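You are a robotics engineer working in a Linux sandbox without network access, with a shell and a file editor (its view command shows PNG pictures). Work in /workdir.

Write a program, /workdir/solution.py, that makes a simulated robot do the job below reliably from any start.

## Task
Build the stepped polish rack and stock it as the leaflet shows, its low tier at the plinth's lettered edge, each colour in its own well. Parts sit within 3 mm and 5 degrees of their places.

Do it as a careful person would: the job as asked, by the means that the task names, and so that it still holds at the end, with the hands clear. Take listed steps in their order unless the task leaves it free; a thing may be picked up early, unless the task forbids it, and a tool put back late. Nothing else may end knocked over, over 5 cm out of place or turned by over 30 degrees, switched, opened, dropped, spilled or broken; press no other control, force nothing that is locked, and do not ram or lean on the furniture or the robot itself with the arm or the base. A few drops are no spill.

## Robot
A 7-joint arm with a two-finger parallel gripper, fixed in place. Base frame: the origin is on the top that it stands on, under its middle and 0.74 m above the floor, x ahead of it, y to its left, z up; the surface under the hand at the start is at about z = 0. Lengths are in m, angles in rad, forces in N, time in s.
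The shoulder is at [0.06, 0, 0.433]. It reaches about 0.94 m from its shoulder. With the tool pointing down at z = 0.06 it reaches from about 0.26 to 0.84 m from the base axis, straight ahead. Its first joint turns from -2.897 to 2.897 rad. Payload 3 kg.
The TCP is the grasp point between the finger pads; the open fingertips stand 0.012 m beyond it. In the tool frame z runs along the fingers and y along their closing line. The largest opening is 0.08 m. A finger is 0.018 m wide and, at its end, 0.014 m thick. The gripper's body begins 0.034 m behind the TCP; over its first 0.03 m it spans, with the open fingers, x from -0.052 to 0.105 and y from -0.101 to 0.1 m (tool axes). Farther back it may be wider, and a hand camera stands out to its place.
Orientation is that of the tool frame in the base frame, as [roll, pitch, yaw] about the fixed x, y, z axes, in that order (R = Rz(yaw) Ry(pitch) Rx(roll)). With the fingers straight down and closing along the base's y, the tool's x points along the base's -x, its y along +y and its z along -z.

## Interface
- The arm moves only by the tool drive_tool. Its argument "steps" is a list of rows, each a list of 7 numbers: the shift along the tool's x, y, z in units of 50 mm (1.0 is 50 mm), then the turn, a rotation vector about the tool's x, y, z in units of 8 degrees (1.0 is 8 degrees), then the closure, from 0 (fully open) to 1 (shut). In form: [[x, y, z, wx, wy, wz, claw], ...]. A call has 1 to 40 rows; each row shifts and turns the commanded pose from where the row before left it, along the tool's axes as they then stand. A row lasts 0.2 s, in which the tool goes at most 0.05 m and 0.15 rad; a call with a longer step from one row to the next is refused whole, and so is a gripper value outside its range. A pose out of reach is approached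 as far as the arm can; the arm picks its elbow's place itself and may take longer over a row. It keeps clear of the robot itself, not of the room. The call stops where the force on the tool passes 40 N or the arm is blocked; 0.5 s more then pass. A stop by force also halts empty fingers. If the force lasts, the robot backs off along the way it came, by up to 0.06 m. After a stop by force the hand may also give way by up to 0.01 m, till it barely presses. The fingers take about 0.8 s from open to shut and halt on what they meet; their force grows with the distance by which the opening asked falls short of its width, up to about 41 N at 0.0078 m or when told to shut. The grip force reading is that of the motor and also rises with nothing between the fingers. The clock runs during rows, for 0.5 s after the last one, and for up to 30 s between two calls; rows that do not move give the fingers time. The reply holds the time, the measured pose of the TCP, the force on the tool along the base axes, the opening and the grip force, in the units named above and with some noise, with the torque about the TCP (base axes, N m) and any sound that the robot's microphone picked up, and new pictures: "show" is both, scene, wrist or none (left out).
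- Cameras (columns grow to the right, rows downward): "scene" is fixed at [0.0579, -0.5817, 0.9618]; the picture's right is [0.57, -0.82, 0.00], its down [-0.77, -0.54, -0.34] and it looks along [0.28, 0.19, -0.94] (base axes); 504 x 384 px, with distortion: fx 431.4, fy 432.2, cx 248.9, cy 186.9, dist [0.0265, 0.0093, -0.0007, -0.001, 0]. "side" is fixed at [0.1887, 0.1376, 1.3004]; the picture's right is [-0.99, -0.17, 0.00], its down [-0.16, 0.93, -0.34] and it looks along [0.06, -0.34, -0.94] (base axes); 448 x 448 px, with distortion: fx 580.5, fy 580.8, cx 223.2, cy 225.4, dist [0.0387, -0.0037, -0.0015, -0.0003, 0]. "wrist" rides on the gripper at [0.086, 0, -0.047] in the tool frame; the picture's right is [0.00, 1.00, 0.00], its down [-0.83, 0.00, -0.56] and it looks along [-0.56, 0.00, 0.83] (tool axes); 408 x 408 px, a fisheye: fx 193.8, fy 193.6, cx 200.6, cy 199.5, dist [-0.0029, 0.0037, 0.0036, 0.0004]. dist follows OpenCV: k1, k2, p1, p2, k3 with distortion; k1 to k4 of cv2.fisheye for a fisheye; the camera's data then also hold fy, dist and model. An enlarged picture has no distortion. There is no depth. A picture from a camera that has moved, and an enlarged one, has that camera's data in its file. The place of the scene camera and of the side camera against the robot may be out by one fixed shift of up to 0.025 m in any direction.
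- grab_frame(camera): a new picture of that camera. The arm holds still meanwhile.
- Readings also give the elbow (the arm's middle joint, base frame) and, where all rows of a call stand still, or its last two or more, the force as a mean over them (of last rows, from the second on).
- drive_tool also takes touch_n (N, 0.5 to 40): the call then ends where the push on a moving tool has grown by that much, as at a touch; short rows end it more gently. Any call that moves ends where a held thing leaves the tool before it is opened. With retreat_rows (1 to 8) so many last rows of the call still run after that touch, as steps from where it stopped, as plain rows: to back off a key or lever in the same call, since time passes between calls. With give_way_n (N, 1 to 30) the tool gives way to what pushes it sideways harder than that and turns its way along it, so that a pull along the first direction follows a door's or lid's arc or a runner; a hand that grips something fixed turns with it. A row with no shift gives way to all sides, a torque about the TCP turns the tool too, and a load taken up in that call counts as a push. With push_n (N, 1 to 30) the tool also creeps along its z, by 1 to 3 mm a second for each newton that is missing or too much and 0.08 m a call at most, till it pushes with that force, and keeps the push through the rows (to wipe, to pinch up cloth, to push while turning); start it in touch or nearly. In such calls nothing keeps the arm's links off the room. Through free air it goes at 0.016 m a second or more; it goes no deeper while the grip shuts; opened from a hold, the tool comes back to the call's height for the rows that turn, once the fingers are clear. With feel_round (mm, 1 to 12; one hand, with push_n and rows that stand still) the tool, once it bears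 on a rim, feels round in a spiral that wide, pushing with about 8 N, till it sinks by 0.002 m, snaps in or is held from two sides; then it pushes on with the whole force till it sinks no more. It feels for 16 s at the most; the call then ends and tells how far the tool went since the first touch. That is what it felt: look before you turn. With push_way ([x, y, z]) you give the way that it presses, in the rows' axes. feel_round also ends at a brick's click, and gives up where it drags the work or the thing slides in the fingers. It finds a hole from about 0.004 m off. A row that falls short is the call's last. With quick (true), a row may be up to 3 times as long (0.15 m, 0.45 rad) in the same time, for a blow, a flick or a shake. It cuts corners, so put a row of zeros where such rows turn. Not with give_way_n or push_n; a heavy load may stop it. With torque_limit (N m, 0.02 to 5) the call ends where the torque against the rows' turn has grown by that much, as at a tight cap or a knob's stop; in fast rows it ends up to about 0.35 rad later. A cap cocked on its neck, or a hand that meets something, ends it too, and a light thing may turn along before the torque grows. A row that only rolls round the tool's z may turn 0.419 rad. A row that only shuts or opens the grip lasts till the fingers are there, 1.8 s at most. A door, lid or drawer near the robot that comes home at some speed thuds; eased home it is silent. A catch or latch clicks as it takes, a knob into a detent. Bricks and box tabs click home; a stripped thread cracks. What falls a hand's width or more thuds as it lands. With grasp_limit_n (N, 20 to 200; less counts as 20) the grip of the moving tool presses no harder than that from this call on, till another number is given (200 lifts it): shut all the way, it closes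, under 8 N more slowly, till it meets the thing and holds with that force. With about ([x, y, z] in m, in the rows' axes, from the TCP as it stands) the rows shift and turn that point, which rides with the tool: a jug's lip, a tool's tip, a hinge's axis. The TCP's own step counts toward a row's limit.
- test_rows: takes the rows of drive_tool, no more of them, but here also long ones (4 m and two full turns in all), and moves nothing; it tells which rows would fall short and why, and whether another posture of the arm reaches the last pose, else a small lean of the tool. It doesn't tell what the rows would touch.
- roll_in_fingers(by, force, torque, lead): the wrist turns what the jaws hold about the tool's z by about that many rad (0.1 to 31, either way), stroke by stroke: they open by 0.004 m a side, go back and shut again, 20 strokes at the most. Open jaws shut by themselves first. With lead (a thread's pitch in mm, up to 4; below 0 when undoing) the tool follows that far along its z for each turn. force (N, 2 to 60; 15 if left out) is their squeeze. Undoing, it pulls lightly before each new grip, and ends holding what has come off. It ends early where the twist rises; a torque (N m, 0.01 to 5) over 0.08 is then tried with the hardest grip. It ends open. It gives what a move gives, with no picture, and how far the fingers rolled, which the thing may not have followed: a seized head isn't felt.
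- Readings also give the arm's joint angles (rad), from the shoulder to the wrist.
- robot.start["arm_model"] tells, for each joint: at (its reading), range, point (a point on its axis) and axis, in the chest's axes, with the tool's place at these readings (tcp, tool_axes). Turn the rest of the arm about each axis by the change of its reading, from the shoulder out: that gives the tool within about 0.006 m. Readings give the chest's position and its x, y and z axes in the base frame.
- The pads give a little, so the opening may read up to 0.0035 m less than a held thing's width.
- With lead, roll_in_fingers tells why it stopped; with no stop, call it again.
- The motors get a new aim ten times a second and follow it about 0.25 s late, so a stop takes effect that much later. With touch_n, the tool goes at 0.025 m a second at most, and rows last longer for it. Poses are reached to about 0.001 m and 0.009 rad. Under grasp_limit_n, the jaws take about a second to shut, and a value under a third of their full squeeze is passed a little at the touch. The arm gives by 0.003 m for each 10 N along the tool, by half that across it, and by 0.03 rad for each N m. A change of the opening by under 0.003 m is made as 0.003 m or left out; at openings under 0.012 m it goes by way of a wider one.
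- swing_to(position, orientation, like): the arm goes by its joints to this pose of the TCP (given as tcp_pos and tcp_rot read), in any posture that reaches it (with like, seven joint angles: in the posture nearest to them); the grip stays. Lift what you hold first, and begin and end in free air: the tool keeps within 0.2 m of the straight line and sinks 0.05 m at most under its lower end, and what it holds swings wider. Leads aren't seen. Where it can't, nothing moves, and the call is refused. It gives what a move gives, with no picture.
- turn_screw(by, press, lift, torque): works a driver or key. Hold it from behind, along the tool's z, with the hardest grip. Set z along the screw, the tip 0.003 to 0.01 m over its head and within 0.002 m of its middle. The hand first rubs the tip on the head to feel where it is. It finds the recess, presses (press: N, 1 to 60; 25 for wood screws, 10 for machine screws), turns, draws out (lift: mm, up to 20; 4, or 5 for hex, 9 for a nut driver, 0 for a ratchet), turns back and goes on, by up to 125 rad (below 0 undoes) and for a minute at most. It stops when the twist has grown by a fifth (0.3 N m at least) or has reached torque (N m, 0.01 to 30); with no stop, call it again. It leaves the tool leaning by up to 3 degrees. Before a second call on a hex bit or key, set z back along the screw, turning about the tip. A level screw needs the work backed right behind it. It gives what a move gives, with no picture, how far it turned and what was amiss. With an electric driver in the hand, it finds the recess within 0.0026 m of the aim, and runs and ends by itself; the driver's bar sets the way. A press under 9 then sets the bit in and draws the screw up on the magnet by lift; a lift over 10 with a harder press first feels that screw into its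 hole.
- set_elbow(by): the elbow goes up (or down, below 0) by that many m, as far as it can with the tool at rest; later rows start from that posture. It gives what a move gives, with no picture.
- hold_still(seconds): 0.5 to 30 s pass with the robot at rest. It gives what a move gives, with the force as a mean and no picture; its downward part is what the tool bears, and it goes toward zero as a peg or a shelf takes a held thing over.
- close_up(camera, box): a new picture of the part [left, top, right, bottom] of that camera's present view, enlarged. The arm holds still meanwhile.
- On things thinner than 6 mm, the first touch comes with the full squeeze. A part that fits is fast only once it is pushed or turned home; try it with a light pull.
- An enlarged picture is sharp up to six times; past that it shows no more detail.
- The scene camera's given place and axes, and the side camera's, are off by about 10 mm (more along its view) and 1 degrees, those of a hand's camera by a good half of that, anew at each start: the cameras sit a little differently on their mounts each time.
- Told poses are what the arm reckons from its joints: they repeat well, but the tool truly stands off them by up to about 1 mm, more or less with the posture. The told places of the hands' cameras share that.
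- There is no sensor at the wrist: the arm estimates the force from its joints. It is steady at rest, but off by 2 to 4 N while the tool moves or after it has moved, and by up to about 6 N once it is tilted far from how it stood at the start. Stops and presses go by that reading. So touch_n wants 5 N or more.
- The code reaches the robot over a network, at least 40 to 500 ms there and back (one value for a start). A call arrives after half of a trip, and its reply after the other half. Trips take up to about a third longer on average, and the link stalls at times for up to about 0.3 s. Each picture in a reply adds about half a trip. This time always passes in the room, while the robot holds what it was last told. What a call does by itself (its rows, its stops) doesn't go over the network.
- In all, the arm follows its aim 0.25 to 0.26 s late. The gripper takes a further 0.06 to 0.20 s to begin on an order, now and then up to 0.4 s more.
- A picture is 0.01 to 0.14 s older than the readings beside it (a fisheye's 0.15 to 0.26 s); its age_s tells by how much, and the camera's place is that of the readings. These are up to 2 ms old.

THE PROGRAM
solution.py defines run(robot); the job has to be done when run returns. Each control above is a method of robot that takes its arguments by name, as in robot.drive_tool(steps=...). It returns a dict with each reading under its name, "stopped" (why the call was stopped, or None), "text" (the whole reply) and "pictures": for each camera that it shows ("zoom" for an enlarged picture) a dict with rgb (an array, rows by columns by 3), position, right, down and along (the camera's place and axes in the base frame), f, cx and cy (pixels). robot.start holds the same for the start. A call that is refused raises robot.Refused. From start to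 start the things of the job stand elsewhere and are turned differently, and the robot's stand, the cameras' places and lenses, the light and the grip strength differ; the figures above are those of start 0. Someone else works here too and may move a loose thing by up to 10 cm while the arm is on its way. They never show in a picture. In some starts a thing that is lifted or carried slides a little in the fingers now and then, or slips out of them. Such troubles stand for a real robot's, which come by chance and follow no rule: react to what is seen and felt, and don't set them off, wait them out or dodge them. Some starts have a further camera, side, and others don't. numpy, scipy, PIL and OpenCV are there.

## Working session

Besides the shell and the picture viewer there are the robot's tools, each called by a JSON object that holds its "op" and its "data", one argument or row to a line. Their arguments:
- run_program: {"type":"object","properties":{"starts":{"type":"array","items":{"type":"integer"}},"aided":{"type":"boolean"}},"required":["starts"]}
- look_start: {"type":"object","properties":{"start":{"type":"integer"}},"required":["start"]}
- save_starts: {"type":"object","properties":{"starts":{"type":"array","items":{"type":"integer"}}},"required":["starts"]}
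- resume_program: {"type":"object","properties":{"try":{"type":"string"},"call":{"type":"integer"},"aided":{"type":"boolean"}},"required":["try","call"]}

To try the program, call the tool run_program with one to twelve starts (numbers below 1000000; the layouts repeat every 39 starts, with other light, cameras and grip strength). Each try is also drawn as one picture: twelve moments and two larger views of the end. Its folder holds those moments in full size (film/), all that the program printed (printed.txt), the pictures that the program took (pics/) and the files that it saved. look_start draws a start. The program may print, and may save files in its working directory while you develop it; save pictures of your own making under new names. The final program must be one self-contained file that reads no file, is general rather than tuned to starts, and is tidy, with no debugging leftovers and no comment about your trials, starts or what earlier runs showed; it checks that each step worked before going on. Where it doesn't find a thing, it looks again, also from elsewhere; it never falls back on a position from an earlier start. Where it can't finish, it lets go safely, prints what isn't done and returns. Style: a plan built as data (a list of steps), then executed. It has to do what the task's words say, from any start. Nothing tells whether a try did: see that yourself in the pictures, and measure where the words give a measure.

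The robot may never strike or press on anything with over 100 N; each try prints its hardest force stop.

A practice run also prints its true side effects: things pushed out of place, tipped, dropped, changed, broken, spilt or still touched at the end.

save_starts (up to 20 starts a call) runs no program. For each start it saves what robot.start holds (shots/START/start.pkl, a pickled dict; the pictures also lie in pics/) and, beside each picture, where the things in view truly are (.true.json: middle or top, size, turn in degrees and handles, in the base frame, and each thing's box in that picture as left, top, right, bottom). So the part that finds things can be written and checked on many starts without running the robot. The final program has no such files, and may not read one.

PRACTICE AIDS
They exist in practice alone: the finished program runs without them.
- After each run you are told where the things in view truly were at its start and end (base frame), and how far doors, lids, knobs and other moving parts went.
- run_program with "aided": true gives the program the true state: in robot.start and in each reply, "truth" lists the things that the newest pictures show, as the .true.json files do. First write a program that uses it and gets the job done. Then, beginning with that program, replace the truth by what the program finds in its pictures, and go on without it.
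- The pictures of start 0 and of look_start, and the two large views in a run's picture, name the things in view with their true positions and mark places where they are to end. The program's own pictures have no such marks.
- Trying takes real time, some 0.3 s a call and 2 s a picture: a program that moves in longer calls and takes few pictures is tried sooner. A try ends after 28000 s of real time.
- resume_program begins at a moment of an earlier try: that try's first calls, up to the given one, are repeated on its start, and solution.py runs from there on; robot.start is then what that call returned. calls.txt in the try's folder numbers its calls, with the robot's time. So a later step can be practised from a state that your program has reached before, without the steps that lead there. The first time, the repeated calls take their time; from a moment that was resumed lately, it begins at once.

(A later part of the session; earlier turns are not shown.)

```bash
cd /workdir && ls . src dev && wc -l src/* && cat src/a_geometry.py src/b_shapes.py
```

```text
.:
dev
pics
runs
shots
solution.py
src
start0
view

dev:
__pycache__
build.py
cal.pkl
calls.py
devsol.py
dims.py
dims2.py
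dropsol.py
ed.py
lab.py
lg.sh
mont.py
res.py
show.py
slid.py
src_022
src_023
st.py
t1.py
t10.py
t11.py
t12.py
t13.py
t14.py
t15.py
t16.py
t17.py
t18.py
t19.py
t2.py
t20.py
t21.py
t22.py
t23.py
t24.py
t25.py
t26.py
t27.py
t27b.py
t28.py
t29.py
t3.py
t30.py
t31.py
t32.py
t33.py
t34.py
t35.py
t36.py
t37.py
t38.py
t39.py
t4.py
t40.py
t41.py
t42.py
t43.py
t44.py
t45.py
t46.py
t47.py
t48.py
t49.py
t5.py
t50.py
t51.py
t52.py
t53.py
t54.py
t55.py
t6.py
t7.py
t8.py
t9.py
util.py
wrap.py
x0.py

src:
a_geometry.py
b_shapes.py
c_vision.py
d_finding.py
e_arm.py
f_control.py
g_plan.py
h_bench.py
i_routes.py
j_scout.py
k_job.py
   116 src/a_geometry.py
   254 src/b_shapes.py
   288 src/c_vision.py
   135 src/d_finding.py
   207 src/e_arm.py
   107 src/f_control.py
   193 src/g_plan.py
   254 src/h_bench.py
   204 src/i_routes.py
   226 src/j_scout.py
   333 src/k_job.py
  2317 total
import copy
import itertools
import math
from dataclasses import dataclass, field, replace

import cv2
import numpy as np
from scipy import ndimage
from scipy.spatial.transform import Rotation

MM = 0.001
DEG = math.pi / 180
EX, EY, EZ = np.eye(3)


# ---------------------------------------------------------------- rigid poses

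def shift(x=0.0, y=0.0, z=0.0):
    pose = np.eye(4)
    pose[:3, 3] = x, y, z
    return pose


def turn(rotvec):
    pose = np.eye(4)
    pose[:3, :3] = cv2.Rodrigues(np.asarray(rotvec, float))[0]
    return pose


def level(x, y, z, yaw):
    return shift(x, y, z) @ turn(EZ * yaw)


def inverse(pose):
    out = np.eye(4)
    out[:3, :3] = pose[:3, :3].T
    out[:3, 3] = -pose[:3, :3].T @ pose[:3, 3]
    return out


def carry(pose, points):
    return np.asarray(points, float) @ pose[:3, :3].T + pose[:3, 3]


def nudge(six):
    """The small motion made of a shift and a rotation vector."""
    return shift(*six[:3]) @ turn(six[3:])


def offset(pose, other):
    """Shift and rotation vector that lead from pose to other, in the axes of pose."""
    step = inverse(pose) @ other
    return np.r_[step[:3, 3], Rotation.from_matrix(step[:3, :3]).as_rotvec()]


def gap(pose, other):
    six = offset(pose, other)
    return np.linalg.norm(six[:3]), np.linalg.norm(six[3:])


def yaw_of(pose):
    return math.atan2(pose[1, 0], pose[0, 0])


def unit(vectors):
    return vectors / (np.linalg.norm(vectors, axis=-1, keepdims=True) + 1e-12)


def dot(a, b):
    return np.sum(a * b, axis=-1)


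def heading(angle):
    return np.array([math.cos(angle), math.sin(angle), 0.0])


def wrap(angle):
    return (angle + math.pi) % (2 * math.pi) - math.pi


def box(x, y, z):
    """A box given by its three ranges, as its low and its high corner."""
    return np.sort(np.array([x, y, z], float).T, axis=0)


class Solids:
    """Boxes, each with its own pose."""

    def __init__(self, groups):
        frames = [pose @ shift(*b.mean(0)) for pose, boxes in groups for b in boxes]
        self.frames = np.array(frames).reshape(-1, 4, 4)
        self.halves = np.array([(b[1] - b[0]) / 2 for _, boxes in groups for b in boxes]).reshape(-1, 3)

    def underside(self, pose):
        frames = pose @ self.frames
        return (frames[:, 2, 3] - dot(np.abs(frames[:, 2, :3]), self.halves)).min()

    def gap_to_balls(self, balls):
        """For each row of balls, the least gap to any box."""
        local = np.einsum("mij,nkmi->nkmj", self.frames[:, :3, :3], balls[:, :, None, :3] - self.frames[:, :3, 3])
        beyond = np.abs(local) - self.halves
        gaps = np.linalg.norm(np.maximum(beyond, 0), axis=3) + np.minimum(beyond.max(3), 0)
        return (gaps - balls[:, :, None, 3]).min((1, 2), initial=1.0)

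    def gap_to(self, others, pose, ample=0.05):
        """The least gap, by separating axes and at most ample, to other boxes carried by pose."""
        theirs = pose @ others.frames
        apart = theirs[None, :, :3, 3] - self.frames[:, None, :3, 3]
        beyond = np.abs(np.einsum("mij,mni->mnj", self.frames[:, :3, :3], apart)) - self.halves[:, None]
        mine, other = np.nonzero(beyond.max(2) - np.linalg.norm(others.halves, axis=1) < ample)
        a, b = self.frames[mine, :3, :3].transpose(0, 2, 1), theirs[other, :3, :3].transpose(0, 2, 1)
        axes = unit(np.concatenate([a, b, np.cross(a[:, :, None], b[:, None]).reshape(-1, 9, 3)], 1))
        extent = (np.abs(axes @ a.transpose(0, 2, 1)) @ self.halves[mine, :, None]
                  + np.abs(axes @ b.transpose(0, 2, 1)) @ others.halves[other, :, None])[..., 0]
        gaps = np.where(dot(axes, axes) > 0.5, np.abs(dot(axes, apart[mine, other, None])) - extent, -1.0)
        return gaps.max(1).min(initial=ample)


# ---------------------------------------------------------------- the parts

class Shape:
    """A thing in its own axes: boxes that enclose it, boxes that block the view, the edges it is known by, the ways
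    it usually rests, those it may lie flat after a fall, those it may lean on other things, its holder, and the
    form of it that is fitted from close by. After a fall it is sought by its clue, about which it has these settings."""

    def __init__(self, name, solids, screens=None):
        self.name = name
        self.solids = solids
        self.screens = solids if screens is None else screens
        self.body = Solids([(np.eye(4), solids)])
        self.samples = np.zeros((0, 17))
        self.patches = []
        self.rests, self.falls, self.leans, self.holder, self.close = [np.eye(4)], [], [], None, self
        self.clue, self.settings = self, [np.eye(4)]
        self.corners = np.array([corner for solid in solids for corner in itertools.product(*solid.T)])
        self.middle = (self.corners.min(0) + self.corners.max(0)) / 2

    def underside(self, pose):
        return carry(pose, self.corners)[:, 2].min()

    def lowered(self, pose, floor=0.0):
        """The pose moved up or down till the shape just touches a floor."""
        return shift(z=floor - self.underside(pose)) @ pose

    def include(self, other, place):
        """Takes in the edges of another shape that stands at a place."""
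        self.samples = np.vstack([self.samples, other.samples + np.r_[place, np.zeros(14)]])

    def patch(self, points, tone, weight):
        """Points that show this tone, or with a weight below zero, that lie beside the thing and don't."""
        self.patches += [(np.array(point, float), tone, weight / len(points)) for point in points]

    def _add(self, points, tangents, outward=0.0, bright=0.0, radius=0.0, weight=1.0, flank=0.0, tinted=0.0, arc=0.0):
        rows = np.zeros((len(points), 17))
        rows[:, 0:3], rows[:, 3:6], rows[:, 6:9], rows[:, 9:12] = points, tangents, outward, bright
        rows[:, 12:16], rows[:, 16] = (radius, weight, flank, tinted), arc
        self.samples = np.vstack([self.samples, rows])

    def line(self, start, end, spacing=2.5 * MM, **kind):
        start, end = np.array(start, float), np.array(end, float)
        count = max(2, round(np.linalg.norm(end - start) / spacing))
        shares = (np.arange(count)[:, None] + 0.5) / count
        self._add(start + shares * (end - start), unit(end - start), **kind)

    def rectangle(self, x, y, z, brighter=0.0, spacing=2.5 * MM, weight=1.0):
        """A level rectangle that is brighter inside (1), outside (-1) or either (0)."""
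        for side, sign in ((0, 1), (1, -1)):
            self.line((x[0], y[side], z), (x[1], y[side], z), spacing, bright=EY * sign * brighter, weight=weight)
            self.line((x[side], y[0], z), (x[side], y[1], z), spacing, bright=EX * sign * brighter, weight=weight)

    def ring(self, centre, radius, count, brighter=0.0, outer=False, **kind):
        """A level circle; of an outer one, only the half towards the eye shows."""
        spokes = circle(1, 0, count)
        self._add(np.array(centre) + radius * spokes, np.cross(EZ, spokes), outer * spokes, -brighter * spokes, **kind)

    def knob(self, centre, direction, radius, count, limit, **kind):
        """The outline of something round that points in a direction; it counts unless the sight runs more than limit that way."""
        self._add([centre] * count, 0.0, direction, radius=radius, flank=limit, arc=np.linspace(-0.7, 0.7, count), **kind)

    def tube(self, start, end, radius, spacing=2.5 * MM, **kind):
        """The two outlines of a cylinder."""
        for flank in (1.0, -1.0):
            self.line(start, end, spacing, radius=radius, flank=flank, **kind)

    def bevel(self, start, end, face, other, radius, **kind):
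        """An eased edge between two faces with these normals."""
        corner = np.array(face, float) + other
        self.line(start - radius * corner, end - radius * corner, outward=unit(corner), radius=radius, **kind)

    def edges(self, eye):
        """Points, tangents, brighter sides, weights and tint flags of the edges as seen from eye."""
        rows = self.samples
        centres, tangents, outward = rows[:, 0:3], rows[:, 3:6], rows[:, 6:9]
        radius, weight, flank, arc = rows[:, 12:13], rows[:, 13], rows[:, 14:15], rows[:, 16:17]
        sight, knob = unit(centres - eye), ~tangents.any(1, keepdims=True)
        crown = unit(np.cross(sight, outward))
        tangents = np.where(knob, crown * np.cos(arc) + np.cross(sight, crown) * np.sin(arc), tangents)
        sideways = unit(np.cross(tangents, sight))
        facing = dot(sideways, outward)[:, None]
        crease = (flank == 0) & (radius > 0) & (np.abs(facing) < math.sqrt(0.5))
        normal = np.where(crease, outward, sideways * np.where(knob | (flank == 0), np.sign(facing), flank))
        away = dot(sight, outward)[:, None]
        weight = weight * np.where(crease, 0.15, np.where(knob, (away > -0.2) & (away < flank), (radius > 0) | (away <= 0)))[:, 0]
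        return centres + radius * normal, tangents, rows[:, 9:12], weight, rows[:, 15] > 0


# The kit's measures. Each part has its origin in the middle of its foot, x along the rack and y towards its back.
PLINTH_X, PLINTH_Y, PLINTH_TOP = 106 * MM, 86 * MM, 19 * MM
SIDE_X, SLOT_X, SLOT_Y, SLOT_DEPTH = 85 * MM, 5.5 * MM, 75.5 * MM, 12 * MM
SIDE_HALF, STEP_RUN, STEP_TOPS = 5 * MM, 50 * MM, (34 * MM, 69 * MM, 104 * MM)
PIN_RADIUS, PIN_HEIGHT = 3 * MM, 12 * MM
TIER_X, TIER_Y, TIER_TOP = 100 * MM, 23.5 * MM, 15 * MM
LEG_X, LEG_Y, LEG_DEPTH = 70 * MM, -16 * MM, 11.5 * MM
WELL_X, WELL_Y, WELL_RADIUS, WELL_DEPTH = 47 * MM, 4 * MM, 14.6 * MM, 11 * MM
BAR_HEIGHT, BAR_RADIUS, BEND = 34.5 * MM, 2.4 * MM, 5 * MM
BOTTLE_RADIUS, CAP_RADIUS, CAP_FOOT, CAP_TOP = 14 * MM, 7.5 * MM, 37 * MM, 68.3 * MM
TRAY_FLOOR = 8 * MM
LEAFLET_HALF, LEAFLET_LENGTH, LEAFLET_SLOPE = 0.21, 0.31, 60 * DEG
ROLLS = [turn(EX * roll * DEG) for roll in range(0, 360, 15)]


def slab(x, y, z):
    return box((-x, x), (-y, y), z)


def circle(radius, z, count):
    return np.array([radius * heading(2 * math.pi * k / count) + z * EZ for k in range(count)])


def brass_clue(along, beyond):
    """Bits of brass at these places along x, with none beside them or at the places beyond."""
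    shape = Shape("clue", [slab(max(along), MM, (-MM, MM))])
    shape.patch([x * EX for x in along], "glint", 1.0)
    shape.patch([(x, y, 0) for x in along for y in (-0.011, 0.011)], "glint", -0.6)
    shape.patch([x * EX for x in beyond], "glint", -0.3)
    shape.leans = [turn(EY * slope * DEG) for slope in range(0, 78, 6)]
    return shape


def plinth_shape():
    shape = Shape("plinth", [slab(PLINTH_X, PLINTH_Y, (0, PLINTH_TOP))])
    shape.rectangle((-PLINTH_X, PLINTH_X), (-PLINTH_Y, PLINTH_Y), PLINTH_TOP, weight=0.5)
    for x in (-SIDE_X, SIDE_X):
        shape.rectangle((x - SLOT_X, x + SLOT_X), (-SLOT_Y, SLOT_Y), PLINTH_TOP, brighter=-1)
    return shape


def pin_foot(step):
    return np.array([0, (step - 1) * STEP_RUN, STEP_TOPS[step]])


def side_shape():
    back, eased = 1.5 * STEP_RUN, 0.7 * MM
    boards = [box((-SIDE_HALF, SIDE_HALF), ((k - 1.5) * STEP_RUN, back), (0, top)) for k, top in enumerate(STEP_TOPS)]
    pins = [slab(PIN_RADIUS, PIN_RADIUS, (0, PIN_HEIGHT)) + pin_foot(k) for k in range(3)]
    shape = Shape("side", boards + pins, boards)
    corners = [(-back, 0.012, -EY)]
    for k, top in enumerate(STEP_TOPS):
        corners += [((k - 1.5) * STEP_RUN, top, EZ), ((k - 0.5) * STEP_RUN, top, -EY if k < 2 else EY)]
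        shape.tube(pin_foot(k) + EZ * MM, pin_foot(k) + EZ * 10 * MM, PIN_RADIUS, spacing=1.5 * MM, tinted=1)
        nose = np.array([0, (k - 1.5) * STEP_RUN, top])
        shape.bevel(nose - 4 * MM * EX, nose + 4 * MM * EX, EZ, -EY, eased, spacing=1.5 * MM)
    corners.append((back, 0.004, EY))
    for (y0, z0, face), (y1, z1, _) in zip(corners, corners[1:]):
        for sign in (1, -1):
            start, end = np.array([[sign * SIDE_HALF, y0, z0], [sign * SIDE_HALF, y1, z1]])
            trim = 2 * MM * unit(end - start)
            shape.bevel(start + trim, end - trim, sign * EX, face, eased)
    for sign in (1, -1):
        start, end = np.array([[sign * SIDE_HALF, y, 0] for y in (0.002 - back, back - 0.002)])
        shape.bevel(start, end, sign * EX, -EZ, eased, spacing=4 * MM, weight=0.6)
    crest = np.array([0, back, STEP_TOPS[2]])
    shape.bevel(crest - 4 * MM * EX, crest + 4 * MM * EX, EZ, EY, eased, spacing=1.5 * MM)
    shape.patch([pin_foot(k) + y * EY for k in range(3) for y in (-0.017, 0.017)], "wood", 0.4)
    shape.patch([(0, y, 0.01) for y in (-0.068, -0.05, 0.05, 0.068)], "wood", 0.3)
    shape.patch([(x, y, 0.01) for x in (-0.014, 0.014) for y in (-0.085, -0.06, 0.085)], "wood", -0.4)
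    shape.falls = [shape.lowered(turn(EY * angle * DEG)) for angle in (90, -90)]
    rise = pin_foot(2) - pin_foot(1)
    pin_row = level(*pin_foot(1) + PIN_HEIGHT / 2 * EZ, math.pi / 2) @ turn(-EY * math.atan2(rise[2], rise[1]))
    shape.clue = brass_clue(np.array([-1, 0, 1]) * np.linalg.norm(rise), (-0.045, -0.018, 0.018, 0.045))
    shape.settings = [turn(EZ * end) @ roll @ inverse(pin_row) for end in (0, math.pi) for roll in ROLLS]
    shape.holder = Shape("jaws", [slab(0.01, 0.05, (0, 0.015))])
    return shape


def tier_shape():
    shape = Shape("tier", [slab(TIER_X, TIER_Y, (0, TIER_TOP))])
    shape.rectangle((-TIER_X, TIER_X), (-TIER_Y, TIER_Y), TIER_TOP, brighter=1)
    for sign in (1, -1):
        shape.ring((sign * SIDE_X, 0, TIER_TOP), 3.5 * MM, 16, brighter=-1)
        shape.ring((sign * LEG_X, LEG_Y, TIER_TOP), 2.9 * MM, 16, brighter=-1)
    for x in (-WELL_X, 0, WELL_X):
        shape.ring((x, WELL_Y, TIER_TOP), WELL_RADIUS, 32, brighter=-1)
    shape.rectangle((-TIER_X, TIER_X), (-TIER_Y, TIER_Y), 0, spacing=4 * MM, weight=0.3)
    for x in (-SIDE_X, SIDE_X):
        shape.ring((x, 0, 0), 3.5 * MM, 16, brighter=-1, weight=0.3)
    shape.falls = [shape.lowered(turn(EX * angle * DEG)) for angle in (180, 90, -90)]
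    shape.leans = [turn(EY * slope * DEG) @ roll for slope in range(0, 55, 9) for roll in ROLLS[::2]]
    shape.settings = [np.eye(4), turn(EZ * math.pi)] + [shift(z=TIER_TOP) @ turn(axis * math.pi) for axis in (EX, EY)]
    return shape


def rail_shape(tubes=1.0):
    """Seen along its plane a rail is told by its ends alone, so from close by its tubes weigh little."""
    bar = slab(LEG_X + BAR_RADIUS, BAR_RADIUS, (BAR_HEIGHT - BAR_RADIUS, BAR_HEIGHT + BAR_RADIUS))
    legs = [slab(BAR_RADIUS, BAR_RADIUS, (0, BAR_HEIGHT)) + x * EX for x in (-LEG_X, LEG_X)]
    core = 0.9 * BAR_RADIUS
    cores = [slab(LEG_X - BEND, core, (BAR_HEIGHT - core, BAR_HEIGHT + core))]
    cores += [slab(core, core, (3 * MM, BAR_HEIGHT - BEND)) + x * EX for x in (-LEG_X, LEG_X)]
    shape = Shape("rail", [bar] + legs, cores)
    shape.tube((7 * MM - LEG_X, 0, BAR_HEIGHT), (LEG_X - 7 * MM, 0, BAR_HEIGHT), BAR_RADIUS, tinted=1, weight=tubes)
    for x in (-LEG_X, LEG_X):
        shape.tube((x, 0, 12 * MM), (x, 0, 28 * MM), BAR_RADIUS, spacing=1.5 * MM, tinted=1, weight=tubes)
        shape.tube((x, 0, 2 * MM), (x, 0, 12 * MM), BAR_RADIUS, spacing=1.5 * MM, tinted=1, weight=0.7 * tubes)
        shape.knob((x, 0, MM), -EZ, BAR_RADIUS, 8, 1.1, tinted=1)
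        for angle in np.arange(5, 90, 20) * DEG:
            spoke = np.array([np.sign(x) * math.cos(angle), 0, math.sin(angle)])
            shape.knob((x - np.sign(x) * BEND, 0, BAR_HEIGHT - BEND) + BEND * spoke, spoke, BAR_RADIUS, 5, 0.2, tinted=1, weight=1.5)
    along = np.linspace(4 * MM - LEG_X, LEG_X - 4 * MM, 12)
    shape.patch([(x, 0, BAR_HEIGHT) for x in along], "brass", 1.0)
    shape.patch([(x, y, BAR_HEIGHT) for x in along[1::2] for y in (-0.009, 0.009)], "brass", -1.0)
    for reach, weight in ((-2 * MM, 0.2), (7 * MM, -0.2)):
        shape.patch([(sign * (LEG_X + reach), 0, BAR_HEIGHT) for sign in (1, -1)], "brass", weight)
    shape.falls = [shape.lowered(turn(EX * 90 * DEG))]
    shape.clue = brass_clue(np.linspace(2 * MM - LEG_X, LEG_X - 2 * MM, 16), (-LEG_X - 0.008, LEG_X + 0.008))
    shape.settings = [roll @ shift(z=-BAR_HEIGHT) for roll in ROLLS]
    shape.holder = Shape("bushings", [slab(0.0075, 0.0075, (0, 0.012)) + x * EX for x in (-LEG_X, LEG_X)])
    for x in (-LEG_X, LEG_X):
        shape.holder.ring((x, 0, 0.0124), 2.9 * MM, 16, brighter=-1)
        shape.holder.ring((x, 0, 0.0124), 7.7 * MM, 24, weight=0.3)
    return shape


def bottle_shape():
    def boxes(x, y, shoulder):
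        return [slab(x * BOTTLE_RADIUS, y * BOTTLE_RADIUS, (0, shoulder)), slab(x * CAP_RADIUS, y * CAP_RADIUS, (CAP_FOOT, CAP_TOP))]

    cores = [core for x, y in ((0.72, 0.72), (0.94, 0.4), (0.4, 0.94)) for core in boxes(x, y, 0.032)]
    shape = Shape("bottle", boxes(0.95, 0.95, CAP_FOOT), cores)
    shape.tube((0, 0, 4 * MM), (0, 0, 30 * MM), BOTTLE_RADIUS + 0.1 * MM, spacing=1.5 * MM)
    shape.tube((0, 0, CAP_FOOT + 2 * MM), (0, 0, CAP_TOP - 2 * MM), CAP_RADIUS, spacing=1.5 * MM)
    shape.ring((0, 0, CAP_TOP), 6 * MM, 24)
    shape.ring((0, 0, CAP_FOOT), CAP_RADIUS, 32, outer=True)
    shape.ring((0, 0, 34.7 * MM), 12.5 * MM, 32, outer=True, weight=0.5)
    shape.ring((0, 0, 1.6 * MM), BOTTLE_RADIUS, 40, outer=True)
    shape.patch(np.vstack([circle(0.010, 0.01, 6), circle(0.010, 0.03, 6)]), "polish", 1.0)
    shape.patch(np.vstack([circle(0.022, 0.01, 8), circle(0.022, 0.03, 8)]), "polish", -1.0)
    shape.patch(np.vstack([circle(0.005, 0.05, 4), circle(0.005, 0.058, 4)]), "white", 0.25)
    shape.corners = np.vstack([circle(BOTTLE_RADIUS, 0, 24), circle(BOTTLE_RADIUS, 0.031, 24), circle(CAP_RADIUS, CAP_TOP, 24)])
    shape.rests.append(shape.lowered(turn(EX * 90 * DEG)))
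    shape.leans = [turn(EX * roll * DEG) for roll in range(0, 181, 18)]
    return shape


def leaflet_shape():
    half, length = LEAFLET_HALF, LEAFLET_LENGTH
    shape = Shape("leaflet", [box((-half, half), (0, length), (-0.01, 0))])
    shape.line((-half, 0, 0), (half, 0, 0), 4 * MM, bright=EY)
    for sign in (1, -1):
        shape.line((sign * half, 0, 0), (sign * half, 0.6 * length, 0), 6 * MM, bright=-sign * EX)
    across = np.linspace(0.008 - half, half - 0.008, 8)
    shape.patch([(x, y, 0) for x in across for y in (0.008, 0.12)], "white", 0.4)
    shape.patch([(x, -0.016, 0) for x in across] + [(x, 0.01, 0) for x in across[[0, -1]] * 1.12], "white", -0.4)
    shape.corners = shape.corners * (1, 1, 0)
    shape.rests = [turn(EX * LEAFLET_SLOPE)]
    return shape


PLINTH, SIDE, TIER, RAIL, BOTTLE = plinth_shape(), side_shape(), tier_shape(), rail_shape(), bottle_shape()
LEAFLET, RAIL.close = leaflet_shape(), rail_shape(0.1)
```

```bash
cd /workdir && cat src/c_vision.py
```

```text
# ---------------------------------------------------------------- pictures

MOUNT = shift(0.0858, 0, -0.0474) @ np.array(
    [[0, -0.8271, -0.5620, 0], [1, 0, 0, 0], [0, -0.5620, 0.8271, 0], [0, 0, 0, 1]])


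def hand_outline(opening):
    """Boxes in the tool's axes that hide things from the hand camera."""
    boxes = [box((-0.04, 0.0185), (-0.11, 0.11), (-0.1, -0.034))]
    for sign in (1, -1):
        inner = opening / 2 - 0.002
        boxes.append(box((-0.011, 0.011), (sign * inner, sign * (inner + 0.018)), (-0.012, 0.014)))
        boxes.append(box((-0.012, 0.012), (sign * (inner + 0.002), sign * (inner + 0.024)), (-0.022, -0.006)))
        boxes.append(box((-0.013, 0.013), (sign * (inner + 0.002), sign * (inner + 0.03)), (-0.05, -0.016)))
    return boxes


def hidden(points, eye, boxes, slack=0.0):
    """Which points lie behind any of the boxes, as seen from eye."""
    if not len(boxes) or not len(points):
        return np.zeros(len(points), bool)
    boxes = np.array(boxes)
    way = points - eye
    way = np.where(np.abs(way) < 1e-9, 1e-9, way)[:, None]
    low, high = (boxes[:, 0] + slack - eye) / way, (boxes[:, 1] - slack - eye) / way
    enter, leave = np.minimum(low, high).max(2), np.maximum(low, high).min(2)
    return ((enter < leave) & (enter < 1) & (leave > 0)).any(1)


class View:
    """One picture of the hand camera; mount is the shared correction of that camera's told pose."""

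    def __init__(self, picture, opening, mount):
        axes = np.array([picture["right"], picture["down"], picture["along"]], float).T
        left, _, right = np.linalg.svd(axes)
        self.told = shift(*picture["position"])
        self.told[:3, :3] = left @ right
        self.tool = self.told @ inverse(MOUNT)
        self.mount = mount
        self.sag = np.eye(4)
        self.rgb = np.asarray(picture["rgb"])
        self.image = self.rgb.astype(np.float32)
        self.size = np.array(self.rgb.shape[1::-1])
        self.focal = np.array([picture["f"], picture.get("fy", picture["f"])], float)
        self.centre = np.array([picture["cx"], picture["cy"]], float) - 0.5
        self.bend = np.array(picture["dist"], float) if picture.get("model") == "fisheye" else None
        self.screens = [(self.tool, hand_outline(opening), 0.0)]
        self.open = np.ones(self.rgb.shape[:2], np.uint8)

    @property
    def pose(self):
        return self.told @ self.sag @ self.mount.pose

    def _spread(self, angle):
        return 1 + np.polyval(np.r_[self.bend[::-1], 0], angle ** 2)

    def pixels(self, points):
        local = carry(inverse(self.pose), points)
        if self.bend is None:
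            flat = local[..., :2] / np.maximum(local[..., 2:], 1e-6)
        else:
            across = np.linalg.norm(local[..., :2], axis=-1, keepdims=True) + 1e-12
            angle = np.arctan2(across, local[..., 2:])
            flat = local[..., :2] / across * angle * self._spread(np.minimum(angle, 1.3))
        return flat * self.focal + self.centre

    def rays(self, pixels):
        """Unit directions in the camera's axes."""
        flat = (np.asarray(pixels, float) - self.centre) / self.focal
        if self.bend is None:
            return unit(np.concatenate([flat, np.ones_like(flat[..., :1])], -1))
        spread = np.linalg.norm(flat, axis=-1, keepdims=True) + 1e-12
        angle = spread
        for _ in range(5):
            angle = spread / self._spread(angle)
        return np.concatenate([flat / spread * np.sin(angle), np.cos(angle)], -1)

    def framed(self, pixels, border=3):
        inside = ((pixels > border) & (pixels < self.size - 1 - border)).all(-1)
        if self.bend is not None:
            inside &= np.linalg.norm(pixels - self.centre, axis=-1) < 0.515 * self.size[0] - border
        return inside

    def blocked(self, points, bodies=()):
        """Which points are hidden by the hand or by the bodies."""
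        blocked = np.zeros(len(points), bool)
        for pose, boxes, slack in self.screens + [(b.pose, b.shape.screens, 0.5 * MM) for b in bodies]:
            back = inverse(pose)
            blocked[~blocked] = hidden(carry(back, points[~blocked]), carry(back, self.pose[:3, 3]), boxes, slack)
        return blocked

    def sees(self, points, bodies=()):
        """Which points show in the picture."""
        pixels = self.pixels(points)
        seen = self.framed(pixels)
        seen[seen] = self.open[tuple(pixels[seen, ::-1].round().astype(int).T)]
        seen[seen] = ~self.blocked(points[seen], bodies)
        return seen

    def screened(self, pose, shape):
        """The same view without what lies behind or just beside a part at a pose."""
        view = copy.copy(self)
        view.screens = self.screens + [(pose, shape.solids, -1.5 * MM)]
        return view

    def unexplained(self, bodies):
        """The same view without the edges of known bodies."""
        view, eye = copy.copy(self), self.pose[:3, 3]
        view.open = self.open.copy()
        for body in bodies:
            points, tangents = body.shape.edges(carry(inverse(body.pose), eye))[:2]
            points = carry(body.pose, np.vstack([points + along * MM * tangents for along in (-0.8, 0, 0.8)]))
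            points = points[self.sees(points, bodies)]
            for pixel, distance in zip(self.pixels(points).round().astype(int).tolist(), np.linalg.norm(points - eye, axis=1)):
                cv2.circle(view.open, pixel, max(1, round(0.8 * MM * self.focal[0] / distance)), 0, -1)
        return view

    def colours(self, pixels):
        flat = pixels.reshape(-1, 2).astype(np.float32)
        padded = np.resize(flat, (-(-len(flat) // 512), 512, 2))
        found = cv2.remap(self.image, padded, None, cv2.INTER_LINEAR, borderMode=cv2.BORDER_REPLICATE)
        return found.reshape(-1, 3)[:len(flat)].reshape(*pixels.shape[:-1], 3)


# ---------------------------------------------------------------- fitting edges

@dataclass(eq=False)
class Body:
    shape: Shape
    pose: np.ndarray
    colour: str = ""
    support: float = 0.0
    evidence: float = 0.0
    views: tuple = ()
    astray: bool = False

    @property
    def place(self):
        return carry(self.pose, self.shape.middle)

    @property
    def merit(self):
        """How clearly the views speak for the body: its support above that of chance, weighed by the evidence."""
        return (self.support - 0.3) * math.sqrt(self.evidence)

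    @property
    def lean(self):
        return math.acos(np.clip(self.pose[2, 2], -1, 1))

    @property
    def holders(self):
        """The holder on its tray that a loose part of this kind stands in, if it is upright."""
        return [Body(self.shape.holder, self.pose)] if self.shape.holder and self.pose[2, 2] > 0.99 and not self.astray else []


@dataclass(eq=False)
class Freedom:
    """Bodies that move as one about a frame, and how far (six deviations in its axes) they may."""
    bodies: list
    frame: np.ndarray
    spread: np.ndarray
    moved: np.ndarray = field(default_factory=lambda: np.zeros(6))


def trace(view, body, scene, reach):
    """Looks for the body's edges within reach (m) of where they should be in the view."""
    eye = view.pose[:3, 3]
    points, tangents, bright, weight, tinted = body.shape.edges(carry(inverse(body.pose), eye))
    points, tangents, bright = carry(body.pose, points), tangents @ body.pose[:3, :3].T, bright @ body.pose[:3, :3].T
    sight = unit(points - eye)
    keep = view.sees(points, scene) & (np.abs(dot(sight, tangents)) < 0.985) & (weight > 0)
    if keep.sum() < 3:
        return None
    points, tangents, bright, weight, tinted, sight = (a[keep] for a in (points, tangents, bright, weight, tinted, sight))
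    at = view.pixels(points)
    along = unit(view.pixels(points + 0.1 * MM * tangents) - at)
    across = along[:, ::-1] * (1, -1)
    scale = np.abs(dot(view.pixels(points + 0.1 * MM * unit(np.cross(sight, tangents))) - at, across)) / (0.1 * MM)
    polarity = np.sign(dot(view.pixels(points + 0.1 * MM * bright) - at, across))
    window = np.clip(reach * scale, 1.5, 30)
    steps = np.arange(-math.ceil(window.max()) - 4, math.ceil(window.max()) + 4.1, 0.5)
    spots = at[:, None] + steps[:, None] * across[:, None]
    stride = np.clip(0.5 * MM * scale, 0.6, 2.5)[:, None, None] * along[:, None]
    profile = sum(view.colours(spots + k * stride) for k in (-1, 0, 1)) / 3
    slope = 2 * ndimage.gaussian_filter1d(profile, 1.8, axis=1, order=1, mode="nearest")
    middle = np.abs(steps) <= 3
    slope /= profile[:, middle].mean((1, 2))[:, None, None] + 15
    tint = np.linalg.norm(slope - slope.mean(2, keepdims=True), axis=2)
    light = slope.mean(2) * polarity[:, None]
    strength = np.where(polarity[:, None] != 0, light, np.hypot(slope.mean(2), 1.5 * tint))
    strength = np.where(tinted[:, None], np.hypot(0.25 * slope.mean(2), 2 * tint), strength)
    peaks = (strength >= np.roll(strength, 1, 1)) & (strength > np.roll(strength, -1, 1))
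    peaks &= (np.abs(steps) <= window[:, None]) & view.framed(spots, 1)
    merit = peaks * np.maximum(strength, 0) ** 0.7 * np.exp(-0.7 * (steps / window[:, None]) ** 2)
    rows, best = np.arange(len(points)), np.clip(merit.argmax(1), 1, len(steps) - 2)
    before, top, after = (strength[rows, best + k] for k in (-1, 0, 1))
    found = steps[best] + 0.25 * (before - after) / np.minimum(before - 2 * top + after, -1e-9)
    clear = np.clip((top - 0.012) / 0.05, 0, 1) * (merit.max(1) > 0)
    found = np.where(clear > 0, found, 0.0)
    planes = unit(np.cross(view.rays(at + found[:, None] * across) @ view.pose[:3, :3].T, tangents))
    return dict(points=points, planes=planes, miss=dot(planes, points - eye), scale=scale,
                weight=weight, clear=clear, at=at, found=at + found[:, None] * across, keep=keep)


def _lever(edges, frame):
    """How the misses change as the points make a small motion in the axes of frame."""
    moment = np.cross(edges["points"] - frame[:3, 3], edges["planes"])
    return np.c_[edges["planes"] @ frame[:3, :3], moment @ frame[:3, :3]]


def fit(freedoms, views, scene=(), reaches=(4, 2.5, 1.5, 1, 0.7), mount=None):
    """Moves the bodies till their edges lie on those in the views; with mount, calibrates the camera too."""
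    moving = [b for f in freedoms for b in f.bodies]
    scene = moving + [b for b in scene if b not in moving]
    stations = []
    if mount is not None:
        for view in views:
            if not any(gap(view.told, group[0].told)[0] < MM for group in stations):
                stations.append([v for v in views if gap(view.told, v.told)[0] < MM])
    size = 6 * (len(freedoms) + (len(stations) + 1 if mount is not None else 0))
    for reach in np.array(reaches) * MM:
        traced = [(i, b, v, trace(v, b, scene, reach)) for i, f in enumerate(freedoms) for b in f.bodies for v in views]
        traced = [t for t in traced if t[3] is not None]
        if not traced:
            break
        levers = []
        for i, _, view, edges in traced:
            lever = np.zeros((len(edges["miss"]), size))
            lever[:, 6 * i:6 * i + 6] = _lever(edges, freedoms[i].frame)
            if mount is not None:
                k = len(freedoms) + next(k for k, group in enumerate(stations) if view in group)
                lever[:, 6 * k:6 * k + 6] = lever[:, -6:] = -_lever(edges, view.pose)
            levers.append(lever)
        lever = np.vstack(levers)
        miss, scale, weight, clear = (np.concatenate([t[3][key] for t in traced]) for key in ("miss", "scale", "weight", "clear"))
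        noise = np.hypot(0.3 / scale, 0.06 * MM)
        spread, moved = [f.spread for f in freedoms], [f.moved for f in freedoms]
        if mount is not None:
            spread += [STATION_SPREAD] * len(stations) + [MOUNT_SPREAD]
            moved += [offset(np.eye(4), group[0].sag) for group in stations] + [offset(np.eye(4), mount.pose)]
        stiffness, moved = np.concatenate(spread) ** -2.0, np.concatenate(moved)
        step = np.zeros(size)
        for tolerance in (0.7, 0.45, 0.3, 0.2, 0.2):
            width = np.maximum(tolerance * reach, 1.5 * noise)
            trust = 0.15 * weight * clear / noise ** 2 / (1 + ((miss + lever @ step) / width) ** 2) ** 2
            weighted = lever.T * trust
            step = -np.linalg.solve(weighted @ lever + np.diag(stiffness), weighted @ miss + stiffness * moved)
        steps = step.reshape(-1, 6)
        for freedom, six in zip(freedoms, steps):
            motion = freedom.frame @ nudge(six) @ np.linalg.inv(freedom.frame)
            freedom.frame, freedom.moved = motion @ freedom.frame, freedom.moved + six
            for body in freedom.bodies:
                body.pose = motion @ body.pose
        if mount is not None:
            mount.pose = mount.pose @ nudge(steps[-1])
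            for group, six in zip(stations, steps[len(freedoms):]):
                for view in group:
                    view.sag = view.sag @ nudge(six)
    for body in moving:
        judge(body, views, scene)


def judge(body, views, scene):
    """Notes on the body how many edge samples should show, and the share of them that do."""
    hits = total = 0.0
    for view in views:
        edges = trace(view, body, scene, 1.5 * MM)
        if edges is not None:
            close = np.abs(edges["miss"]) < np.maximum(0.5 * MM, 0.7 / edges["scale"])
            hits += np.sum(edges["weight"] * close * (edges["clear"] > 0.15))
            total += np.sum(edges["weight"])
    body.support, body.evidence = hits / (total + 3), total


def spread(shifts, turns):
    """Six deviations from shifts in mm and turns in degrees."""
    return np.r_[np.broadcast_to(shifts, 3) * MM, np.broadcast_to(turns, 3) * DEG]


STATION_SPREAD = spread(0.4, 0.06)
MOUNT_SPREAD = spread((5, 5, 9), 0.6)


def wide(views):
    """The whole pictures among the views."""
    return [view for view in views if view.bend is not None]
```

```bash
cd /workdir && cat src/d_finding.py
```

```text
# ---------------------------------------------------------------- finding things

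# Tones by hue and its leeway (degrees), range of saturation, and range of log brightness against a tier's white.
TONES = {"red": (31, 11, (0.5, 9), (-9, 9)), "orange": (55, 8, (0.58, 9), (-9, 9)), "yellow": (83, 9, (0.46, 9), (-9, 9)),
         "green": (157, 22, (0.25, 9), (-9, 9)), "teal": (-154, 18, (0.28, 9), (-9, 9)), "blue": (-108, 15, (0.47, 9), (-9, 9)),
         "purple": (-59, 18, (0.28, 9), (-9, 9)), "pink": (3, 18, (0.17, 0.5), (-0.85, 9)), "black": (0, 999, (-9, 0.25), (-9, -1.2)),
         "wood": (68, 14, (0.22, 9), (-9, 9)), "brass": (75, 14, (0.2, 9), (-0.9, 9)), "white": (0, 999, (-9, 0.17), (-0.6, 9))}
CELL = 2.5 * MM
THIRDS = np.full((1, 3), 1 / 3)


def tone_of(rgb, name):
    """How well colours, with white at one, match a tone: from 0 to 1."""
    def within(value, limits, softness):
        return np.clip(0.5 + np.minimum(value - limits[0], limits[1] - value) / softness, 0, 1)

    hue, leeway, saturation, brightness = TONES[name]
    red, green, blue = np.moveaxis(np.log(rgb + 0.03), -1, 0)
    a, b = (red - green) / math.sqrt(2), (red + green - 2 * blue) / math.sqrt(6)
    return (within(wrap(np.arctan2(b, a) - hue * DEG) / DEG, (-leeway, leeway), 8) * within(np.hypot(a, b), saturation, 0.14)
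            * within((red + green + blue) / 3, brightness, 0.35))


def glint(view):
    """Where a whole picture shows something narrow that is yellower than its surroundings, as brass is even on wood."""
    red, green, blue = np.moveaxis(np.log(cv2.GaussianBlur(view.image, (0, 0), 1.0) + 14), -1, 0)
    yellow = cv2.morphologyEx(green - blue - 0.3 * (red - green), cv2.MORPH_TOPHAT, cv2.getStructuringElement(cv2.MORPH_ELLIPSE, (13, 13)))
    return cv2.dilate(np.clip(yellow / 0.2 - 0.3, 0, 1), np.ones((3, 3)))


class Chart:
    """Views laid over one another on level planes, in a square of cells round a centre, with a margin to it.
    What known bodies hide is left out."""

    def __init__(self, views, centre, reach, white, margin=0.14, known=()):
        self.views, self.white, self.known = views, np.float32(white), known
        self.count, self.margin = int(2 * reach / CELL), int(margin / CELL)
        self.corner = np.asarray(centre[:2]) - reach
        self.layers, self.tones = {}, {}
        self.masks, self.pictures = [], [np.dstack([view.rgb, np.uint8(255 * glint(view))]) for view in views]
        for view in views:
            pixels = np.stack(np.meshgrid(*(np.arange(1.5, side, 4) for side in view.size)), -1)
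            clear = view.framed(pixels) & ~view.blocked(carry(view.pose, view.rays(pixels.reshape(-1, 2)))).reshape(pixels.shape[:2])
            self.masks.append(view.open * cv2.resize(ndimage.binary_erosion(clear, border_value=1).astype(np.float32), tuple(view.size)))

    def layer(self, z):
        """The views' colours and shares at this height, and the mean maps of their edges."""
        if z not in self.layers:
            steps = np.arange(-self.margin, self.count + self.margin) * CELL
            points = np.stack(np.meshgrid(self.corner[0] + steps, self.corner[1] + steps, [z], indexing="ij"), -1)[:, :, 0]
            colours, shares, edges = [], [], 0
            for view, mask, picture in zip(self.views, self.masks, self.pictures):
                pixels = view.pixels(points).astype(np.float32)
                sight = view.pose[:3, 3] - points
                sharpness = np.clip(view.focal[0] * CELL * sight[..., 2] / dot(sight, sight), 0, 1.5).astype(np.float32)
                if self.known:
                    sharpness *= ~view.blocked(points.reshape(-1, 3) + 0.003 * EZ, self.known).reshape(sharpness.shape)
                shares.append(cv2.remap(mask, pixels, None, cv2.INTER_LINEAR) * sharpness ** 2)
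                smooth = cv2.GaussianBlur(picture, (0, 0), max(0.3, 0.3 * view.focal[0] * CELL / max(sight[0, 0, 2], 0.05)))
                colours.append(cv2.remap(smooth, pixels, None, cv2.INTER_LINEAR))
                gx, gy = np.gradient(cv2.GaussianBlur(np.log(colours[-1][..., :3] / self.white + 0.1), (0, 0), 0.6), axis=(0, 1))
                lx, ly, xx, yy, xy = (cv2.transform(part, THIRDS) for part in (gx, gy, gx * gx, gy * gy, gx * gy))
                size, energy = np.sqrt(lx * lx + ly * ly + 0.1 ** 2), xx + yy + 0.05 ** 2
                edges = edges + shares[-1] * np.array([lx / size, ly / size, (xx - yy) / energy, 2 * xy / energy])
            total = sum(shares) + 0.1
            self.layers[z] = colours, [(share / total).astype(np.float16) for share in shares], edges / total
        return self.layers[z]

    def tone(self, z, name):
        if (z, name) not in self.tones:
            colours, shares, _ = self.layer(z)
            matches = [c[..., 3] / np.float32(255) if name == "glint" else tone_of(c[..., :3] / self.white, name) for c in colours]
            self.tones[z, name] = sum(share * match for share, match in zip(shares, matches)).astype(np.float32)
        return self.tones[z, name]

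    def sweep(self, shape, rest, colour, count):
        """The count likeliest poses of a shape that rests in this way, with their scores."""
        def height(point):
            return round((point[2] + TRAY_FLOOR / 2) / 0.004) * 0.004

        above = carry(inverse(rest), EZ * 10)
        points, tangents, bright, weight, _ = shape.edges(above)
        steepest = 0.1 if np.abs(rest[2, :3]).max() > 0.999 else 0.85
        keep = np.flatnonzero((np.abs(tangents @ rest[2, :3]) < steepest) & (weight > 0) & ~hidden(points, above, shape.screens, 0.5 * MM))
        keep = keep[::max(1, len(keep) // 50)]
        worth = (0.3 if shape is BOTTLE else 0.6 if shape.patches else 1.0) * weight[keep] / weight[keep].sum()
        points, spin_flat = carry(rest, points[keep]), rest[0, :3] + 1j * rest[1, :3]
        terms = []
        for point, along, lit, w in zip(points, tangents[keep] @ spin_flat, bright[keep] @ spin_flat, worth):
            maps, across = self.layer(height(point))[2], 1j * along / abs(along)
            pair, phase, power = (maps[:2], across * np.sign((lit / across).real), 1) if lit else (maps[2:], across ** 2, 2)
            terms += [(point, pair[0], w * phase, power), (point, pair[1], -1j * w * phase, power)]
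        for point, tone, w in shape.patches:
            point = carry(rest, point)
            terms.append((point, self.tone(height(np.maximum(point, 0)), colour if tone == "polish" else tone), w, 0))
        points, charts, phases, powers = zip(*terms)
        spots, phases, powers = np.array(points) @ (1, 1j, 0) / CELL, np.array(phases), np.array(powers)
        radius = np.linalg.norm(carry(rest, shape.corners)[:, :2], axis=1).max()
        yaws = [0.0] if radius < 0.02 else np.linspace(0, 2 * math.pi, int(2 * math.pi * radius / 0.006), endpoint=False)
        best, best_yaw = np.zeros((2, self.count, self.count), np.float32)
        for yaw in yaws:
            spun = np.round(spots * np.exp(1j * yaw)) + self.margin * (1 + 1j)
            cells = np.clip([spun.real, spun.imag], 0, 2 * self.margin).astype(int).T.tolist()
            score = np.zeros_like(best)
            for (i, j), chart, w in zip(cells, charts, (phases * np.exp(1j * yaw * powers)).real.tolist()):
                cv2.scaleAdd(chart[i:i + self.count, j:j + self.count], w, score, score)
            best_yaw[score > best] = yaw
            best = np.maximum(best, score)
        peaks = np.argwhere((best == cv2.dilate(best, np.ones((13, 13)))) & (best > 0.1))
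        peaks = sorted(map(tuple, peaks), key=lambda peak: -best[peak])[:count]
        return [(level(*(self.corner + np.array(peak) * CELL), 0, best_yaw[peak]) @ rest, float(best[peak])) for peak in peaks]


def upright(body, shifts, turns):
    """Lets a body move about the upright axes through its middle."""
    return Freedom([body], shift(*body.place), spread(shifts, turns))


def overlap(body, others):
    """Whether so much of a body lies within others that it cannot be a thing of its own."""
    points = carry(body.pose, body.shape.samples[::3, :3])
    balls = np.c_[points, np.zeros(len(points))][:, None]
    fellows = [b for b in others if b.shape is body.shape]
    return any(np.mean(Solids([(b.pose, b.shape.solids) for b in group]).gap_to_balls(balls) < near) > share
               for group, near, share in ((others, 3 * MM, 0.5), (fellows, MM, 0.3)))


def colour_share(bottle, views, scene, white):
    """How much of what shows of a bottle's belly has its colour."""
    points = carry(bottle.pose, np.vstack([circle(0.0105, z, 12) for z in (0.012, 0.026)]))
    screens = [b for b in scene if b is not bottle] + [Body(Shape("cap", BOTTLE.screens[1::2]), bottle.pose)]
    shown = np.vstack([view.colours(view.pixels(points))[view.sees(points, screens)] for view in views])
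    return tone_of(shown / white, bottle.colour).sum() / (len(shown) + 1)
```

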